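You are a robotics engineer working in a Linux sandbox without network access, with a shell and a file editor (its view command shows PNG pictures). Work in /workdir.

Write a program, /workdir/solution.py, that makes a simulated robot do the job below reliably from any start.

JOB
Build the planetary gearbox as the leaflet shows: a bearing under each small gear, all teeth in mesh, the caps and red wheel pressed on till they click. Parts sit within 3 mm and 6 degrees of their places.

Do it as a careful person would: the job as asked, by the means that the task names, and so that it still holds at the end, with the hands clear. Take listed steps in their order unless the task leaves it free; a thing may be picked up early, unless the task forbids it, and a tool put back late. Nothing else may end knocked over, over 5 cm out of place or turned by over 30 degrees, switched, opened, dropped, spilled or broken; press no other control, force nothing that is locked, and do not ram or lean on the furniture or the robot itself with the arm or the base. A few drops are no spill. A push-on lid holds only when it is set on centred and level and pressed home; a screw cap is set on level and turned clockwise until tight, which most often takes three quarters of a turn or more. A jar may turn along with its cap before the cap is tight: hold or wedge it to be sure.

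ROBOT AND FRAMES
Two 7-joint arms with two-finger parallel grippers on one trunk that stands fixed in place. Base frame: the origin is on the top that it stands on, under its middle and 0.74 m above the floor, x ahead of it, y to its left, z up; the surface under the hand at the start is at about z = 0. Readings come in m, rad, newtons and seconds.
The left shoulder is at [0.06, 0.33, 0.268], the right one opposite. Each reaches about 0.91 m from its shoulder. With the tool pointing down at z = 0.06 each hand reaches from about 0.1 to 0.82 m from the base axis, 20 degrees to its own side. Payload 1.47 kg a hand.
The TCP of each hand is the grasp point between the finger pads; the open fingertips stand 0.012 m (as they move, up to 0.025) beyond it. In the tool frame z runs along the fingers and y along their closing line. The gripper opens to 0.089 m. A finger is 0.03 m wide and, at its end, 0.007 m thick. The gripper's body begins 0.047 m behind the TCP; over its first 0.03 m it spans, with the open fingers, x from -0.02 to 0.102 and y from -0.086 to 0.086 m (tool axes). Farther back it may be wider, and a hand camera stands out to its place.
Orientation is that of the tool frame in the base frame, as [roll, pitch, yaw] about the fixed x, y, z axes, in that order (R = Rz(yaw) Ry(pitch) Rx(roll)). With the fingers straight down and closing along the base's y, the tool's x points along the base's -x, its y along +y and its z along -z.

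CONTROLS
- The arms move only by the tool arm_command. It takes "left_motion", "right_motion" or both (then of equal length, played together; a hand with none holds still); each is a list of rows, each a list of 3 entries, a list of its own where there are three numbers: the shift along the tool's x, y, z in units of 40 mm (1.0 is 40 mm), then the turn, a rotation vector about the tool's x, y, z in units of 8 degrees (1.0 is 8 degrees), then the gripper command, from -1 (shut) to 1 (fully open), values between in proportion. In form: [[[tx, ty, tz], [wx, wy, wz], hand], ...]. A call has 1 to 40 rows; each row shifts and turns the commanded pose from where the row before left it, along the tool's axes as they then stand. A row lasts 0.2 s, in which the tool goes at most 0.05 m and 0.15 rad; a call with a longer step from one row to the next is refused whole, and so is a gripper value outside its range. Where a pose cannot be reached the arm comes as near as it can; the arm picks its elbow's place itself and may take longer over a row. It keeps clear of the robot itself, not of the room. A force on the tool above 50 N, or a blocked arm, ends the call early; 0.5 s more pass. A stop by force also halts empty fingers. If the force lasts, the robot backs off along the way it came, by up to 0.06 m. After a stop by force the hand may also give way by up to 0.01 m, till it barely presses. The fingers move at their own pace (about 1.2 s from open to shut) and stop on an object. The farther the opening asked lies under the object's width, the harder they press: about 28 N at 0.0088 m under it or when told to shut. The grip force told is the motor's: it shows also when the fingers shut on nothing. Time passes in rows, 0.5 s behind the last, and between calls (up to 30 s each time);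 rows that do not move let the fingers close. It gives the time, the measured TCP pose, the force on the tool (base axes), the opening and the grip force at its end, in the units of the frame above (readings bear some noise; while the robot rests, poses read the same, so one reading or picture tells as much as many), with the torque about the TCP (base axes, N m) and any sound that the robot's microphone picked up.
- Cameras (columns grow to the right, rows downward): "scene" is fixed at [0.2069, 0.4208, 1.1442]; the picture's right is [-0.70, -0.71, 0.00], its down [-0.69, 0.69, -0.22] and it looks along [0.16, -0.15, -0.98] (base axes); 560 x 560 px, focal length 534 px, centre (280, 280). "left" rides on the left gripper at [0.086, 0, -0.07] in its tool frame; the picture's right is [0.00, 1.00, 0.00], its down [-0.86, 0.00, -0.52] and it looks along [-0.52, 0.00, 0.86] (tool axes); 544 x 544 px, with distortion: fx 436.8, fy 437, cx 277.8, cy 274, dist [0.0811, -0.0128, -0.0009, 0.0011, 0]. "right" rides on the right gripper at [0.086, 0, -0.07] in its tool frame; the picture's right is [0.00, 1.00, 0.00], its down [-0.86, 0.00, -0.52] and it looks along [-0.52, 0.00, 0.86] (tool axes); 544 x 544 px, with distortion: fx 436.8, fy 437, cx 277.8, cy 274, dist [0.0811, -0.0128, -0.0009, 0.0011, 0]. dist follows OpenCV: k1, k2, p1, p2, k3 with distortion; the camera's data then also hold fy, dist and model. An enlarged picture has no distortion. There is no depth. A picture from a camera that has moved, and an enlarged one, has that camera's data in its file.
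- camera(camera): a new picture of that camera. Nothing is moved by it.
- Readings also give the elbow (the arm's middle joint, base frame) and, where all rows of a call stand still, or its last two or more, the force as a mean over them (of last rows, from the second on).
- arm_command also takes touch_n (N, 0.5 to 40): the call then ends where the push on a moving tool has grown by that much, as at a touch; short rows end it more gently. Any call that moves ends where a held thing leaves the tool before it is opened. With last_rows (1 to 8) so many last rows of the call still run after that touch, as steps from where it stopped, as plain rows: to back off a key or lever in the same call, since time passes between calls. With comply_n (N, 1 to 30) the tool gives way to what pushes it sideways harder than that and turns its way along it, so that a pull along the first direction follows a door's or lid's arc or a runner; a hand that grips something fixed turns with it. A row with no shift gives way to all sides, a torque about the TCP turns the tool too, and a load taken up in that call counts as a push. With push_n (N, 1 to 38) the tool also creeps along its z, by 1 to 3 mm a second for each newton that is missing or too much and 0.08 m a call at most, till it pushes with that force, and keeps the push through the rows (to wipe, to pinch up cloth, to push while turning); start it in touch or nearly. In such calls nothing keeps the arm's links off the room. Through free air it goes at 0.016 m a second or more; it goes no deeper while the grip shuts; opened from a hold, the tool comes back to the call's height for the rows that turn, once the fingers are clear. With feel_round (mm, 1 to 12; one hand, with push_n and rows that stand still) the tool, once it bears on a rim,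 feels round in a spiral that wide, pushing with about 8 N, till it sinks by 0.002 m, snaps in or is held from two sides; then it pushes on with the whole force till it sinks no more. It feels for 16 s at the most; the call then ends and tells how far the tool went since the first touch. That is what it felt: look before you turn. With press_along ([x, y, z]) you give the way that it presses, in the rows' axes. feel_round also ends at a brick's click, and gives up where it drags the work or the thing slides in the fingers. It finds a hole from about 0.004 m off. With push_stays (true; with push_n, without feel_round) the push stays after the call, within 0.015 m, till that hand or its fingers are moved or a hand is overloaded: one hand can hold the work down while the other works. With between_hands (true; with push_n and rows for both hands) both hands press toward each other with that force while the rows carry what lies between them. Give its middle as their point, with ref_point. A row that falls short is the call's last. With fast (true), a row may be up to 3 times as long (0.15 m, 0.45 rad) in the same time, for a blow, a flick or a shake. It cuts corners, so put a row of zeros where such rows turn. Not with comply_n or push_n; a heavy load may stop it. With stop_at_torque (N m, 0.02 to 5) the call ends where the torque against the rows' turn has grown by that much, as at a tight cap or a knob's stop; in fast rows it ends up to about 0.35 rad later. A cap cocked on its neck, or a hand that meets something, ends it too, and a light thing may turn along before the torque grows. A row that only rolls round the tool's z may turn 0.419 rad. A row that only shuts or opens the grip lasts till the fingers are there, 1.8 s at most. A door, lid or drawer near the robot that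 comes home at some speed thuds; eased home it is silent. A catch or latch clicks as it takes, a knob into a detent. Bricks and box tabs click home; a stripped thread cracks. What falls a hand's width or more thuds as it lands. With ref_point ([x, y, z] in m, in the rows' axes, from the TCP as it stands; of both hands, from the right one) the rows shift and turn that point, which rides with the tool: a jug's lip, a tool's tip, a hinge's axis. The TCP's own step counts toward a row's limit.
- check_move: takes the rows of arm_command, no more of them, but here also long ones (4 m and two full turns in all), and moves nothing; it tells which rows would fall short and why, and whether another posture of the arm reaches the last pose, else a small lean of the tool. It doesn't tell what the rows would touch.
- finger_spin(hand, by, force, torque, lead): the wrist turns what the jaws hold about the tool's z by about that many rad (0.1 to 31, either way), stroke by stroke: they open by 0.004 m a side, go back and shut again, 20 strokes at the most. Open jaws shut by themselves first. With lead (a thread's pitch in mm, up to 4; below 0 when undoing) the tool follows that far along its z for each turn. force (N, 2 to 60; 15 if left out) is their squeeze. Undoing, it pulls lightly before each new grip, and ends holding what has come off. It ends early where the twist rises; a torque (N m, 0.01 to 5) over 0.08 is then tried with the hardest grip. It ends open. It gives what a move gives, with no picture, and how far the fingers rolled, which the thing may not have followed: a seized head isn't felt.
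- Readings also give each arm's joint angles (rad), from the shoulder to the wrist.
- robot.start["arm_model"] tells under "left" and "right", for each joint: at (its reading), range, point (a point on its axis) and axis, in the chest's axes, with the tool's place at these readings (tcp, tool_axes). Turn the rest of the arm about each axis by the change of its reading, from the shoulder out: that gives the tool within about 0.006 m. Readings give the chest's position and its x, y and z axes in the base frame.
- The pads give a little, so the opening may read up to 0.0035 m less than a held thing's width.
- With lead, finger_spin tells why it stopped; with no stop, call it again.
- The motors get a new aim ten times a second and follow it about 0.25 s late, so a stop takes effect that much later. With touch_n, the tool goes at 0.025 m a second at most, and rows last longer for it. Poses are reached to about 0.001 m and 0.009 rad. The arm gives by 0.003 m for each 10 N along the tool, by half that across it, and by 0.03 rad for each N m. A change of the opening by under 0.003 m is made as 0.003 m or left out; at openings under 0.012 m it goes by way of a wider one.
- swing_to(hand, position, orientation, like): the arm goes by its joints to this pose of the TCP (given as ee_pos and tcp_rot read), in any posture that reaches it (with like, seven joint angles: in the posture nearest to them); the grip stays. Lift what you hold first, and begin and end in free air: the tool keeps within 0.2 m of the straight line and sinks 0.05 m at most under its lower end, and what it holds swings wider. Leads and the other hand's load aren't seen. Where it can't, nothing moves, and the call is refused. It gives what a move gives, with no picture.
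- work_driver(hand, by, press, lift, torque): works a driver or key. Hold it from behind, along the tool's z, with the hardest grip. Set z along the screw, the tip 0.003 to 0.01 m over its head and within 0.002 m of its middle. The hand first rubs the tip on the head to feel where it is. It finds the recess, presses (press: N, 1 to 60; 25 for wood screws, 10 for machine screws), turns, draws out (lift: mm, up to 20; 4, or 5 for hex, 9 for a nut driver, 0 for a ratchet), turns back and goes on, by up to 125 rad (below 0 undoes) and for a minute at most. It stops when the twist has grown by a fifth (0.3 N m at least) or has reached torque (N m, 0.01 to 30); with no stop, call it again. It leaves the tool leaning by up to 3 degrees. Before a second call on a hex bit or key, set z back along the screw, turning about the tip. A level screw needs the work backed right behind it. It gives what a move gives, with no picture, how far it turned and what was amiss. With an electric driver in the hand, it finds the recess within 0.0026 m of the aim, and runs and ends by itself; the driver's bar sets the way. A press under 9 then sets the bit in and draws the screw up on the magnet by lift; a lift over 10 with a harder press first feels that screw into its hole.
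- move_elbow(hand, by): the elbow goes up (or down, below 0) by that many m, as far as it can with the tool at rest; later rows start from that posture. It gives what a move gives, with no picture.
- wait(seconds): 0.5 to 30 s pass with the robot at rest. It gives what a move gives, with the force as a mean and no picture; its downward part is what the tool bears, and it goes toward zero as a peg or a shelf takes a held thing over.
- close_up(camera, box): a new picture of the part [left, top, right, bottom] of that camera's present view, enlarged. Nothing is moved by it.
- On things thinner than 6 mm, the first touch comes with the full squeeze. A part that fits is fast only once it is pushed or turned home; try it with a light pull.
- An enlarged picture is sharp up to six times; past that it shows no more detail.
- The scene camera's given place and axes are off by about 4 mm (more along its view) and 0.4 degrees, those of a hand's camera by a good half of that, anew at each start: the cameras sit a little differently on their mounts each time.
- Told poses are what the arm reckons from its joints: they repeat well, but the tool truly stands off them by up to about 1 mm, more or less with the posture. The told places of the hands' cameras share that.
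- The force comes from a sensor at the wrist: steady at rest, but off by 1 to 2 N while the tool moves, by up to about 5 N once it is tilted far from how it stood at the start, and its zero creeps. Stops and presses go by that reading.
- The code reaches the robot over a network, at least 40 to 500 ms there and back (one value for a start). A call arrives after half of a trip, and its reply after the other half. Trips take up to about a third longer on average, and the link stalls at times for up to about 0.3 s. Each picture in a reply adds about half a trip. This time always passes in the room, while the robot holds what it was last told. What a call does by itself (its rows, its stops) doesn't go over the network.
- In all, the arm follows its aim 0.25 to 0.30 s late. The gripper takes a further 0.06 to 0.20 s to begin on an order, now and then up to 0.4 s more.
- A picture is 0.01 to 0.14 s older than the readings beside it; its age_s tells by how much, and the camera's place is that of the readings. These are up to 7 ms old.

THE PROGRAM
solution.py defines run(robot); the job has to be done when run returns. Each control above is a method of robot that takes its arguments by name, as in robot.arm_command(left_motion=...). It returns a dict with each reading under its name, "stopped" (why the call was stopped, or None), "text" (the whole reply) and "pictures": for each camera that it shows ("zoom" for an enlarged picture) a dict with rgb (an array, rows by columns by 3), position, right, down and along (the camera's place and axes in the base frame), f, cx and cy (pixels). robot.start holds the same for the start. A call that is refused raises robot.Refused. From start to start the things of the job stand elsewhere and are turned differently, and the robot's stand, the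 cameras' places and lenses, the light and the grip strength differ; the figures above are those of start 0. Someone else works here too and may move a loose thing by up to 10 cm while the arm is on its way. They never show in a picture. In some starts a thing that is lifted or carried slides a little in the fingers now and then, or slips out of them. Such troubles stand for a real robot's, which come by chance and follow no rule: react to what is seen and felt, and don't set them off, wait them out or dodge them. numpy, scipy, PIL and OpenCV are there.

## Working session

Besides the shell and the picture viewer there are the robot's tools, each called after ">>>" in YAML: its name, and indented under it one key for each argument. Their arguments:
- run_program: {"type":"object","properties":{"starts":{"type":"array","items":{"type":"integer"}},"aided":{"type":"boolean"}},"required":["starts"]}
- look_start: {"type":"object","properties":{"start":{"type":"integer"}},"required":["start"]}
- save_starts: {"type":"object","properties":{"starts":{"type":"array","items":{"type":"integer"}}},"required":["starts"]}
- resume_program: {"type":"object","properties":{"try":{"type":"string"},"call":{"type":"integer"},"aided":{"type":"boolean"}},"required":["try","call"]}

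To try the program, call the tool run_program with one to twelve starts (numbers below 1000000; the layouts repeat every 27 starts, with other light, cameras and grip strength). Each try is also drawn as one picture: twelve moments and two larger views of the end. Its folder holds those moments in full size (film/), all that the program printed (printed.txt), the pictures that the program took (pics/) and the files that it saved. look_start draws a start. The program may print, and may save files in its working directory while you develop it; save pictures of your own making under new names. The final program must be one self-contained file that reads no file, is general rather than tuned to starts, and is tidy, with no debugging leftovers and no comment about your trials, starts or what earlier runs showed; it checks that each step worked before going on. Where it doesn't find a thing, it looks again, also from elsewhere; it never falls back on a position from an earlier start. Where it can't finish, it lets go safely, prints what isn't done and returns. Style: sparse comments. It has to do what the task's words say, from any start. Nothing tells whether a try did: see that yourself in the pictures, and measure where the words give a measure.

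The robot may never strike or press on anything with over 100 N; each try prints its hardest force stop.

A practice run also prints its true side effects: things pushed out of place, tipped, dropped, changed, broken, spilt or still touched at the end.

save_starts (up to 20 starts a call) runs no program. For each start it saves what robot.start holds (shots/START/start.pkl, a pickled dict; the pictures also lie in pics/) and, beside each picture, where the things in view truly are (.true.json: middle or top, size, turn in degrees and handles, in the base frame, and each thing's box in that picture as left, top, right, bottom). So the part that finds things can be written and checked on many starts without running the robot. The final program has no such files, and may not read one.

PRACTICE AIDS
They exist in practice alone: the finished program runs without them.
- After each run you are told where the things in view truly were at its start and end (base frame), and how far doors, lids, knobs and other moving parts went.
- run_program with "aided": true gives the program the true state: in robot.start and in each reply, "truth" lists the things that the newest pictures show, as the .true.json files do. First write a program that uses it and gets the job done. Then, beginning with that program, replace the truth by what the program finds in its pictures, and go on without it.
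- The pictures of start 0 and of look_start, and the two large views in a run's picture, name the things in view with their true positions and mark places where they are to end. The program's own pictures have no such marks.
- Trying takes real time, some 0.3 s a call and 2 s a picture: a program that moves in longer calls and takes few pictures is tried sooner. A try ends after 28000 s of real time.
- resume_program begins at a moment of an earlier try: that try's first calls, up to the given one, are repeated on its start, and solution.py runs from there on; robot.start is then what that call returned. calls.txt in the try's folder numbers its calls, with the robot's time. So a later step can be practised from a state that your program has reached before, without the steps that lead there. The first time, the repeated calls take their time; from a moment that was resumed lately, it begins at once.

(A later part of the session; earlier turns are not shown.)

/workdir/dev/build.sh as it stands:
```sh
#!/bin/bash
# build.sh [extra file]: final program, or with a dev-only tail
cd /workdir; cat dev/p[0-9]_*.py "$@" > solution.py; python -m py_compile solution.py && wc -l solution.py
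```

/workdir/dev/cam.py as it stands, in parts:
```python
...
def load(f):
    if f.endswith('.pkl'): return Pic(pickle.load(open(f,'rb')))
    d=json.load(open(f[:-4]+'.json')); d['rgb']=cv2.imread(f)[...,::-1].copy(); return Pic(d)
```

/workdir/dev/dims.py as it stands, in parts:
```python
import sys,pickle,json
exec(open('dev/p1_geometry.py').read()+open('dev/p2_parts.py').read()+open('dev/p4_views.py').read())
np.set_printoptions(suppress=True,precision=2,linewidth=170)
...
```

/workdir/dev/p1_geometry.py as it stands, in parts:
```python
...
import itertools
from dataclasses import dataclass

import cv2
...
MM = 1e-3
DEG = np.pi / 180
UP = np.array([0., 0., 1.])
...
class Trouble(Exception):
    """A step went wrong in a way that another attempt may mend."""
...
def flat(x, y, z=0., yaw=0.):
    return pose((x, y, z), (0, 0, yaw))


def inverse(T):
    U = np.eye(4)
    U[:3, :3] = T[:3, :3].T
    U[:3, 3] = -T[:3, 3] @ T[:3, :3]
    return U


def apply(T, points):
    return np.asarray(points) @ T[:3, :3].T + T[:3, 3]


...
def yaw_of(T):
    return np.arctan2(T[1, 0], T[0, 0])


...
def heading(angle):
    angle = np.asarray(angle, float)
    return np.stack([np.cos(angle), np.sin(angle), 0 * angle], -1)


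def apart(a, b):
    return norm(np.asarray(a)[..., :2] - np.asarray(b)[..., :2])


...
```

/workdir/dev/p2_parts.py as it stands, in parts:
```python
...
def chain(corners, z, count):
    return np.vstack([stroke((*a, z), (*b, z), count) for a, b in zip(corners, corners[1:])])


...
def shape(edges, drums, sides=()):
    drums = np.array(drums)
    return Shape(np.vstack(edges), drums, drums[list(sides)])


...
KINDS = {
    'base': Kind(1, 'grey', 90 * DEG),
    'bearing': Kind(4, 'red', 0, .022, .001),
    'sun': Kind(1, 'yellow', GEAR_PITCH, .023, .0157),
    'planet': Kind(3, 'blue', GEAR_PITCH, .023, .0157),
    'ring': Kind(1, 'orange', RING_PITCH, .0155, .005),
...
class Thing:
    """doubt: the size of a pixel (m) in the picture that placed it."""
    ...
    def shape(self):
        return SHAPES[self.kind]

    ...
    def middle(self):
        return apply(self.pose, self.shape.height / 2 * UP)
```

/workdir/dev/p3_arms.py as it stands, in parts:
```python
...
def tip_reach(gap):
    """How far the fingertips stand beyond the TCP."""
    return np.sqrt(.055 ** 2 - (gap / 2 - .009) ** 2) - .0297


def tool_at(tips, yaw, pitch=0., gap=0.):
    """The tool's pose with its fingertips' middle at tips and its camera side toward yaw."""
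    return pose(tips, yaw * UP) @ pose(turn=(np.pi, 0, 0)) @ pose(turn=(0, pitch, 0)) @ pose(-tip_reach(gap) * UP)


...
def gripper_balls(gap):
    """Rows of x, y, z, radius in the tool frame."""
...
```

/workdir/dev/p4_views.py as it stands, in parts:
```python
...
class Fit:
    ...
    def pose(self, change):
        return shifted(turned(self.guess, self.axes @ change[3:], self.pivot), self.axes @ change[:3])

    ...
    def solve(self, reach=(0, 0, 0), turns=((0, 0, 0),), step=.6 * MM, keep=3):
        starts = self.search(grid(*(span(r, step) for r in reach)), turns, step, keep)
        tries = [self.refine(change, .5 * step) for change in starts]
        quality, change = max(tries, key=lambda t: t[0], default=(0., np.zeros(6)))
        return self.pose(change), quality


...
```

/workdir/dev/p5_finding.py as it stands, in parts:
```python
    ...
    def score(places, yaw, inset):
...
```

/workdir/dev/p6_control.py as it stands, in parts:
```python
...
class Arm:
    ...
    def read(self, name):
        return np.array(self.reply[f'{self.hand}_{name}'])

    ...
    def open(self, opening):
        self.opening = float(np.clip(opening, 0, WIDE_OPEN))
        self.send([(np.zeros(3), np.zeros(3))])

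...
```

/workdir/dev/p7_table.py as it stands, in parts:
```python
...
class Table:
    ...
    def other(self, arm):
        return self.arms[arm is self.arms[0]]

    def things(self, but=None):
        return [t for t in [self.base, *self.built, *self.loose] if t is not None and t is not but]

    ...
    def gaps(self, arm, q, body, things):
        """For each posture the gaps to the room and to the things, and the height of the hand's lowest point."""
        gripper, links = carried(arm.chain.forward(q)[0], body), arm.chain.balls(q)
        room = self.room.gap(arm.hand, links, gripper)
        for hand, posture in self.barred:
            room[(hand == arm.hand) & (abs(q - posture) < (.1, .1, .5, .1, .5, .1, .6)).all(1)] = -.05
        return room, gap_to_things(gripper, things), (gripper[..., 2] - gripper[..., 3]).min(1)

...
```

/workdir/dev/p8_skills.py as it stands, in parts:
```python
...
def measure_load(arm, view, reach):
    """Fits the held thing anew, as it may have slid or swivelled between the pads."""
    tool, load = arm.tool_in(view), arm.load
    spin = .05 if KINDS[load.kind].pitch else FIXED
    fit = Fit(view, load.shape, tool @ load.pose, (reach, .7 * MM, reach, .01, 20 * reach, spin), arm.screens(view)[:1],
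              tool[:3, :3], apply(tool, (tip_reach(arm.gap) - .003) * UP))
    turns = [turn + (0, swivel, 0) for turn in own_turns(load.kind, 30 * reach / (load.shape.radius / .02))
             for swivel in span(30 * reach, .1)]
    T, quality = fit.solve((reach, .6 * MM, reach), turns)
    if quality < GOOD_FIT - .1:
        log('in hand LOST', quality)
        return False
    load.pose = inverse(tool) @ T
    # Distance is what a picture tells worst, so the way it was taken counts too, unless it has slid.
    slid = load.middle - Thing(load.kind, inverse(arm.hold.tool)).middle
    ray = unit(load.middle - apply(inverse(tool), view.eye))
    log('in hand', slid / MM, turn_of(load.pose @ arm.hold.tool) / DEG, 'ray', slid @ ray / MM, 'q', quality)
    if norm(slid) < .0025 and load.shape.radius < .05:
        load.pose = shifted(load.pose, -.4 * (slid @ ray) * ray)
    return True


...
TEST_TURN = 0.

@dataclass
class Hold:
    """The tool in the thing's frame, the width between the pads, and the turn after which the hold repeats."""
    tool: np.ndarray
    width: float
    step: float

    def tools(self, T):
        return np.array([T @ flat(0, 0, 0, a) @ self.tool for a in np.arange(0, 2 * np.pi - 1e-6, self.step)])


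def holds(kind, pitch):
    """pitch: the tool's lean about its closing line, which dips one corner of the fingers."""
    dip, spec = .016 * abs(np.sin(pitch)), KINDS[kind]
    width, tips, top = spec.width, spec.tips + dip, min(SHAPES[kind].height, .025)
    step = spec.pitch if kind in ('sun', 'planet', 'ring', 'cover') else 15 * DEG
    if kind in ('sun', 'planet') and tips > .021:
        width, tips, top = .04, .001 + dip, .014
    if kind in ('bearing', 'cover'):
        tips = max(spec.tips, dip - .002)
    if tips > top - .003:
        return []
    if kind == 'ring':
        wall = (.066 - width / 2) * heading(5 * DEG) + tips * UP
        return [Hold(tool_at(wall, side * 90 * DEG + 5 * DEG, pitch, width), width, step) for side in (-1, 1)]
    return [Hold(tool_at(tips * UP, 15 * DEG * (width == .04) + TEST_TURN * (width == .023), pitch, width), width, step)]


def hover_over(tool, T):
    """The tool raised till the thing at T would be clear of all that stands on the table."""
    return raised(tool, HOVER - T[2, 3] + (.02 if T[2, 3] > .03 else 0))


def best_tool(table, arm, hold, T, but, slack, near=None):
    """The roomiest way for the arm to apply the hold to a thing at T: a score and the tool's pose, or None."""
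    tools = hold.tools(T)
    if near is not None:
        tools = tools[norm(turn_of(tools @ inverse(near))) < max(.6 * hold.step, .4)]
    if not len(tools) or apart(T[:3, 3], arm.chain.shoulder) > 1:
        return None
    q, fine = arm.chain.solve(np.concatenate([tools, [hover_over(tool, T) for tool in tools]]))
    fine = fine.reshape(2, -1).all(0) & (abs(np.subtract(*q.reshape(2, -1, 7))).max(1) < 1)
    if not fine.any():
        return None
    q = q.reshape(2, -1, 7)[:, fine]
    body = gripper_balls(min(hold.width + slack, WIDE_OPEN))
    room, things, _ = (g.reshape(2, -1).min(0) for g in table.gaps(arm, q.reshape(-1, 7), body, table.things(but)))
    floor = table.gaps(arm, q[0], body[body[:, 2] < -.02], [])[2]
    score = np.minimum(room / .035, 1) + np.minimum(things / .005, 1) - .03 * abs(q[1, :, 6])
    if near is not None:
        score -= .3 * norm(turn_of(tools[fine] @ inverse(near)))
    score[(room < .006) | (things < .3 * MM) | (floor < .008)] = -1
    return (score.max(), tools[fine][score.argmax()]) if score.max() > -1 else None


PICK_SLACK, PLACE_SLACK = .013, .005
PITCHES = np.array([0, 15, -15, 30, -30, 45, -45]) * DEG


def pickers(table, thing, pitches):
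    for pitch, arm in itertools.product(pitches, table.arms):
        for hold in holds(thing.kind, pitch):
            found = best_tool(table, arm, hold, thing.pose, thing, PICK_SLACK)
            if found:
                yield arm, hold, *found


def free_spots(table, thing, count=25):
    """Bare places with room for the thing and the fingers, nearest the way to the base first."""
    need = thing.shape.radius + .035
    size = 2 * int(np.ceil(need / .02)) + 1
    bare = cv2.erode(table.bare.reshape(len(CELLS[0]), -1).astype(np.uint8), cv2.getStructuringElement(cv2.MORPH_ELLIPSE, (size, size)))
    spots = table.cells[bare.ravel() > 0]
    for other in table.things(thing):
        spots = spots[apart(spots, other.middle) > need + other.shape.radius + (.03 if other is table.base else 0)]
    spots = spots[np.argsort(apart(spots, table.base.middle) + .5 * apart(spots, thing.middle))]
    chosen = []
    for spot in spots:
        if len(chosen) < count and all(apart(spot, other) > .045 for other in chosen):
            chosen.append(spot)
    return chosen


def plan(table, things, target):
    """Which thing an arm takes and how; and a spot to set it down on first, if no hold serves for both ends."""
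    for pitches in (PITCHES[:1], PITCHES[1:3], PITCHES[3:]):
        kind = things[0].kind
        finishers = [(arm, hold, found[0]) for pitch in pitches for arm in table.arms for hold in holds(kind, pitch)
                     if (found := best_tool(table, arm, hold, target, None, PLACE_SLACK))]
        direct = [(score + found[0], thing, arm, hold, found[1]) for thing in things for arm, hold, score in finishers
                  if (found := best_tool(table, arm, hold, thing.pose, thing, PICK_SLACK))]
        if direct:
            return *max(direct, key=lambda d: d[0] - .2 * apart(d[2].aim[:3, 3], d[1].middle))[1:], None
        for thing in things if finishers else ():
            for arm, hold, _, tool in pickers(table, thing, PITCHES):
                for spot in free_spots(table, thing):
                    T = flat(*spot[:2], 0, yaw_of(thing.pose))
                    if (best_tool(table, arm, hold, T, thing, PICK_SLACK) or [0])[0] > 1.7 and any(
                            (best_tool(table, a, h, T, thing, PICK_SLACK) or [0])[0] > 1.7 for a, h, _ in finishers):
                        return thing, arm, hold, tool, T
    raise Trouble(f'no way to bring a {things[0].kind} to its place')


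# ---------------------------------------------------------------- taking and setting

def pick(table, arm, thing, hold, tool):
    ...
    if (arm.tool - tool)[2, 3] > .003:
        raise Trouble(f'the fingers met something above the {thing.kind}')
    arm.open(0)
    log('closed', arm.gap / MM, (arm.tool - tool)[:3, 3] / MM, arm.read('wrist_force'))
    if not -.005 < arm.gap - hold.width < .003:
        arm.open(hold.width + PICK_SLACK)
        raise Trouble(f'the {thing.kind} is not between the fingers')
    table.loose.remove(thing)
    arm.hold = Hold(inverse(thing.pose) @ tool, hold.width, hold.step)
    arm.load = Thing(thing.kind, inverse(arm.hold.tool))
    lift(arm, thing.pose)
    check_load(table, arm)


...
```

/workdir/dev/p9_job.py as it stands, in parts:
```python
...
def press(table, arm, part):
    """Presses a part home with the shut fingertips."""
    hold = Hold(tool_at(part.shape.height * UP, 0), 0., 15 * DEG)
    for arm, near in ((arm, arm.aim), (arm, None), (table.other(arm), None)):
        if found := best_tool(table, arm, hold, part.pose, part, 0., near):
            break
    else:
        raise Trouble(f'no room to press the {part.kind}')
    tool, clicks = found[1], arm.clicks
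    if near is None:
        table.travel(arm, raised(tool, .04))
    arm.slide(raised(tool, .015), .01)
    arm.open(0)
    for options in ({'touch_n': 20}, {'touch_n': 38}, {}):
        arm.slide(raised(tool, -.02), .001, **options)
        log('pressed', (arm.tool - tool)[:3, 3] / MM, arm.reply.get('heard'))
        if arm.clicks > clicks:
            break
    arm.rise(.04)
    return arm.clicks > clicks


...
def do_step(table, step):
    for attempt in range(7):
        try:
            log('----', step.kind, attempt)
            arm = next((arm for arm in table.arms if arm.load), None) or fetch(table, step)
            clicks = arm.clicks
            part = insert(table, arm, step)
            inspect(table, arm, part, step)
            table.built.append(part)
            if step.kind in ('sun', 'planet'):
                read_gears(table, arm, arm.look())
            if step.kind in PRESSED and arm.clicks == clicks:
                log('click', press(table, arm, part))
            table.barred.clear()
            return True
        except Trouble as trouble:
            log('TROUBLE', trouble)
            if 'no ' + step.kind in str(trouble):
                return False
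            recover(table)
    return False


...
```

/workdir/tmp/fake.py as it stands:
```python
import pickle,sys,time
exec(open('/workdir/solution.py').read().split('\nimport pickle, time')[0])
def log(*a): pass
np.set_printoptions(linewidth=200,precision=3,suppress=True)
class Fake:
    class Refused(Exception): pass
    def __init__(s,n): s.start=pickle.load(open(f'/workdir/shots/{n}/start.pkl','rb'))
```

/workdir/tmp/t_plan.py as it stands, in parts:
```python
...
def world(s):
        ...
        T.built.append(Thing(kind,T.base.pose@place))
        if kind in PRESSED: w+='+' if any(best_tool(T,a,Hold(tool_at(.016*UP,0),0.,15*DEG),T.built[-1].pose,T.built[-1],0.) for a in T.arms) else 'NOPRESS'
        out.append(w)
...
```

View /workdir/tmp/a.png

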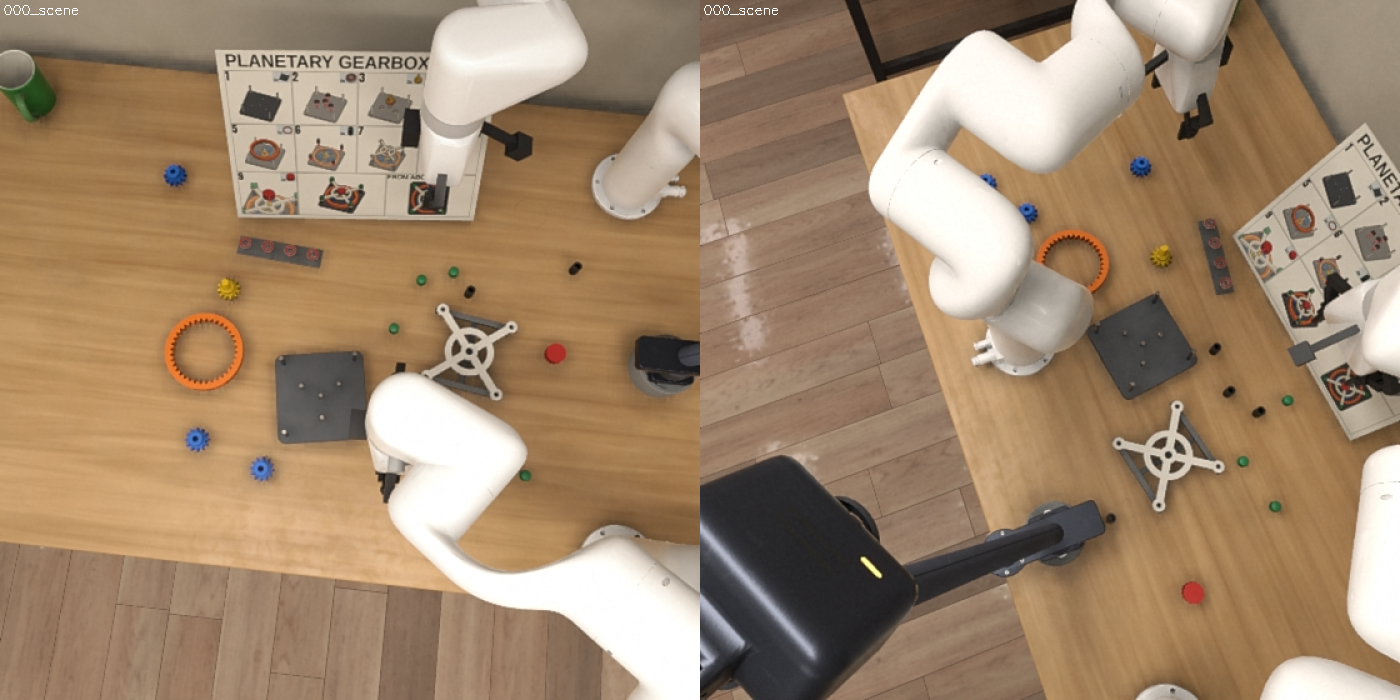

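```bash
cd /workdir && python - <<'E'
s=open('dev/p8_skills.py').read()
old=s[s.index("@dataclass\nclass Hold"):s.index("def hover_over")]
new='''@dataclass
class Hold:
    """The tool and the gripped point in the thing's frame, the width between the pads, and the turn after which it repeats."""
    tool: np.ndarray
    at: np.ndarray
    width: float
    step: float

    def tools(self, T):
        return np.array([T @ flat(0, 0, 0, a) @ self.tool for a in np.arange(0, 2 * np.pi - 1e-6, self.step)])


def pinch(at, yaw, pitch, width, step=15 * DEG):
    """The fingertips come down to the point; leaning about its closing line, the tool grips with their low corner."""
    inset = min(1.6 * MM / max(abs(np.tan(pitch)), 1e-9), .015)
    tool = tool_at(at + inset * abs(np.sin(pitch)) * UP, yaw, pitch, width) @ pose((np.sign(pitch) * (.015 - inset), 0, 0))
    return Hold(tool, at + .004 * UP, width, step)


def holds(kind, pitch):
    spec = KINDS[kind]
    if kind == 'ring':
        wall = (.066 - spec.width / 2) * heading(5 * DEG) + spec.tips * UP
        return [pinch(wall, side * 90 * DEG + 5 * DEG, pitch, spec.width, spec.pitch) for side in (-1, 1)]
    if kind in ('sun', 'planet'):
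        return [pinch(spec.tips * UP, TEST_TURN + turn * DEG, pitch, spec.width, spec.pitch) for turn in ((0, 15) if pitch else (0,))]
    return [pinch(spec.tips * UP, 0, pitch, spec.width, spec.pitch if kind == 'cover' else 15 * DEG)]


'''
s=s.replace(old,new)
s=s.replace("tool[:3, :3], apply(tool, (tip_reach(arm.gap) - .003) * UP))","tool[:3, :3], apply(tool @ load.pose, arm.hold.at))")
s=s.replace("arm.hold = Hold(inverse(thing.pose) @ tool, hold.width, hold.step)","arm.hold = replace(hold, tool=inverse(thing.pose) @ tool)")
s=s.replace("""    arm.hold = replace(hold, tool=inverse(thing.pose) @ tool)
    arm.load = Thing(thing.kind, inverse(arm.hold.tool))""","""    arm.hold, arm.load = hold, Thing(thing.kind, inverse(hold.tool))""")
s=s.replace("PITCHES = np.array([0, 15, -15, 30, -30, 45, -45]) * DEG","PITCHES = np.array([0, 15, -15, 30, -30, 40, -40, 50, -50]) * DEG")
open('dev/p8_skills.py','w').write(s)
s=open('dev/p9_job.py').read()
old=s[s.index("    hold = Hold(tool_at(part.shape.height"):s.index("    tool, clicks = found[1], arm.clicks")]
new='''    choices = itertools.product(PITCHES, ((arm, arm.aim), (arm, None), (table.other(arm), None)))
    for pitch, (arm, near) in choices:
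        if found := best_tool(table, arm, pinch(part.shape.height * UP, 0, pitch, 0.), part.pose, part, 0., near):
            break
    else:
        raise Trouble(f'no room to press the {part.kind}')
'''
s=s.replace(old,new).replace("range(7)","range(10)")
open('dev/p9_job.py','w').write(s)
s=open('dev/p7_table.py').read()
s=s.replace("(abs(q - posture) < (.1, .1, .5, .1, .5, .1, .6)).all(1)","(abs(q - posture)[:, :6] < .1).all(1)")
open('dev/p7_table.py','w').write(s)
s=open('tmp/t_plan.py').read()
s=s.replace("any(best_tool(T,a,Hold(tool_at(.016*UP,0),0.,15*DEG),T.built[-1].pose,T.built[-1],0.) for a in T.arms)","any(best_tool(T,a,pinch(.016*UP,0,p,0.),T.built[-1].pose,T.built[-1],0.) for p in PITCHES for a in T.arms)")
open('tmp/t_plan.py','w').write(s)
E
dev/build.sh dev/e_log.py
cat > tmp/t10.py <<'E'
import sys; sys.argv=sys.argv[:1]
exec(open('/workdir/tmp/t_plan.py').read())
T=world(8); th=[t for t in T.loose if t.kind=='planet' and t.middle[0]>.85][0]
arm=T.arms[1]
for p in (20,25,30,35,40,45,50,55,60):
    hold=pinch(.0157*UP,0,p*DEG,.023,5*DEG)
    tools=hold.tools(th.pose); q,f=arm.chain.solve(tools); q2,f2=arm.chain.solve([hover_over(t,th.pose) for t in tools]); f&=f2
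    if f.any(): print(p,[(int(i*5),int(1000*a),int(1000*b)) for i,a,b in zip(np.flatnonzero(f),T.gaps(arm,q[f],gripper_balls(.036),[])[0],T.gaps(arm,q2[f],gripper_balls(.036),[])[0]) if a>-.02])
E
python tmp/t10.py
```

```text
1724 solution.py
25 [(25, -14, 15)]
30 [(0, -5, 20), (5, -6, 16), (10, -8, 12), (15, -13, 9), (20, -18, 7), (355, -3, 23)]
35 [(0, -15, 14), (5, -17, 10), (10, -19, 5), (345, 0, 26), (350, -6, 22), (355, -11, 18)]
40 [(340, 3, 26), (345, -3, 23), (350, -11, 18), (355, -18, 13)]
45 [(335, 3, 23), (340, -2, 23), (345, -6, 19), (350, -13, 15)]
50 [(335, 0, 19), (340, -6, 19), (345, -12, 15), (350, -15, 11)]
55 [(335, -3, 16), (340, -10, 16), (345, -17, 12)]
60 [(330, 1, 17), (335, -6, 14), (340, -14, 13)]
```

```bash
cd /workdir && python - <<'E'
s=open('dev/p1_geometry.py').read()
s=s.replace("from dataclasses import dataclass\n","from dataclasses import dataclass, replace\n"); open('dev/p1_geometry.py','w').write(s)
s=open('dev/p8_skills.py').read()
s=s.replace('''"""The tool and the gripped point in the thing's frame, the width between the pads, and the turn after which it repeats."""''','''"""The tool in the thing's frame, the gripped point in the tool's, the width there, and the turn after which it repeats."""''')
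s=s.replace("return Hold(tool, at + .004 * UP, width, step)","return Hold(tool, apply(inverse(tool), at + .004 * UP), width, step)")
s=s.replace("apply(tool @ load.pose, arm.hold.at))","apply(tool, arm.hold.at))")
s=s.replace("""    arm.hold, arm.load = hold, Thing(thing.kind, inverse(hold.tool))""","""    arm.hold = replace(hold, tool=inverse(thing.pose) @ tool)
    arm.load = Thing(thing.kind, inverse(arm.hold.tool))""")
s=s.replace("score[(room < .006) |","score[(room < 0) |")
old=s[s.index("def pickers"):s.index("def free_spots")]
new='''def pickers(table, thing, least):
    for pitch, arm in itertools.product(PITCHES, table.arms):
        for hold in holds(thing.kind, pitch):
            if thing.shape.radius < .05:
                hold.step = 5 * DEG
            found = best_tool(table, arm, hold, thing.pose, thing, PICK_SLACK, least=least)
            if found:
                yield arm, hold, found[1]


'''
s=s.replace(old,new)
s=s.replace("def best_tool(table, arm, hold, T, but, slack, near=None):","def best_tool(table, arm, hold, T, but, slack, near=None, least=-1):")
s=s.replace("if score.max() > -1 else None","if score.max() > least else None")
old=s[s.index("def plan("):s.index("# ---------------------------------------------------------------- taking and setting")]
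new='''def plan(table, things, target):
    """Which thing an arm takes and how; and a spot to set it down on first, if no hold serves for both ends."""
    kind = things[0].kind
    for least, pitches in itertools.product((1.25, -1), (PITCHES[:1], PITCHES[:3], PITCHES)):
        finishers = [(arm, hold, found[0] - abs(pitch)) for pitch in pitches for arm in table.arms for hold in holds(kind, pitch)
                     if (found := best_tool(table, arm, hold, target, None, PLACE_SLACK, least=least))]
        direct = [(score + found[0], thing, arm, hold, found[1]) for thing in things for arm, hold, score in finishers
                  if (found := best_tool(table, arm, hold, thing.pose, thing, PICK_SLACK, least=least))]
        if direct:
            return *max(direct, key=lambda d: d[0] - .2 * apart(d[2].aim[:3, 3], d[1].middle))[1:], None
        for thing in things if finishers else ():
            for arm, hold, tool in pickers(table, thing, least):
                for spot in free_spots(table, thing):
                    T = flat(*spot[:2], 0, yaw_of(thing.pose))
                    if best_tool(table, arm, hold, T, thing, PICK_SLACK, least=1.7) and any(
                            best_tool(table, a, h, T, thing, PICK_SLACK, least=1.7) for a, h, _ in finishers):
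                        return thing, arm, hold, tool, T
    raise Trouble(f'no way to bring a {kind} to its place')


'''
s=s.replace(old,new)
open('dev/p8_skills.py','w').write(s)
E
dev/build.sh dev/e_log.py; (python tmp/t_plan.py 8 1 2 6 > tmp/o1 & python tmp/t_plan.py 13 23 16 10 >tmp/o2; wait); cat tmp/o1 tmp/o2
```

```text
1727 solution.py
8 r r r r r15r l l r40r l l l l l r l+ ?+ ?+ ?+ ?+ 6
1 l l lr l l l lr l l r r r15 l50r r r+ ?+ ?+ ?+ ?+ 10
2 l l r l l r l30r l30r l r r r15 l r l+ ?+ ?+ ?+ ?+ 4
6 l l l15r l l30r l lr ? l l r r r r r+ r+ ?+ ?+ ?+ 4
13 l l l l l15l l r r l l r r r r r+ ?+ ?+ ?+ ?+ 3
23 r r r r r l r l15l l l l30l l15r l15l l l+ ?+ ?+ ?+ ?+ 4
16 l l l l l l l l30l l r r l30l ? r r+ r+ ?+ ?+ ?+ 3
10 l l l l l l l l30r l r r r ? r r+ r+ ?+ ?+ ?+ 3
```

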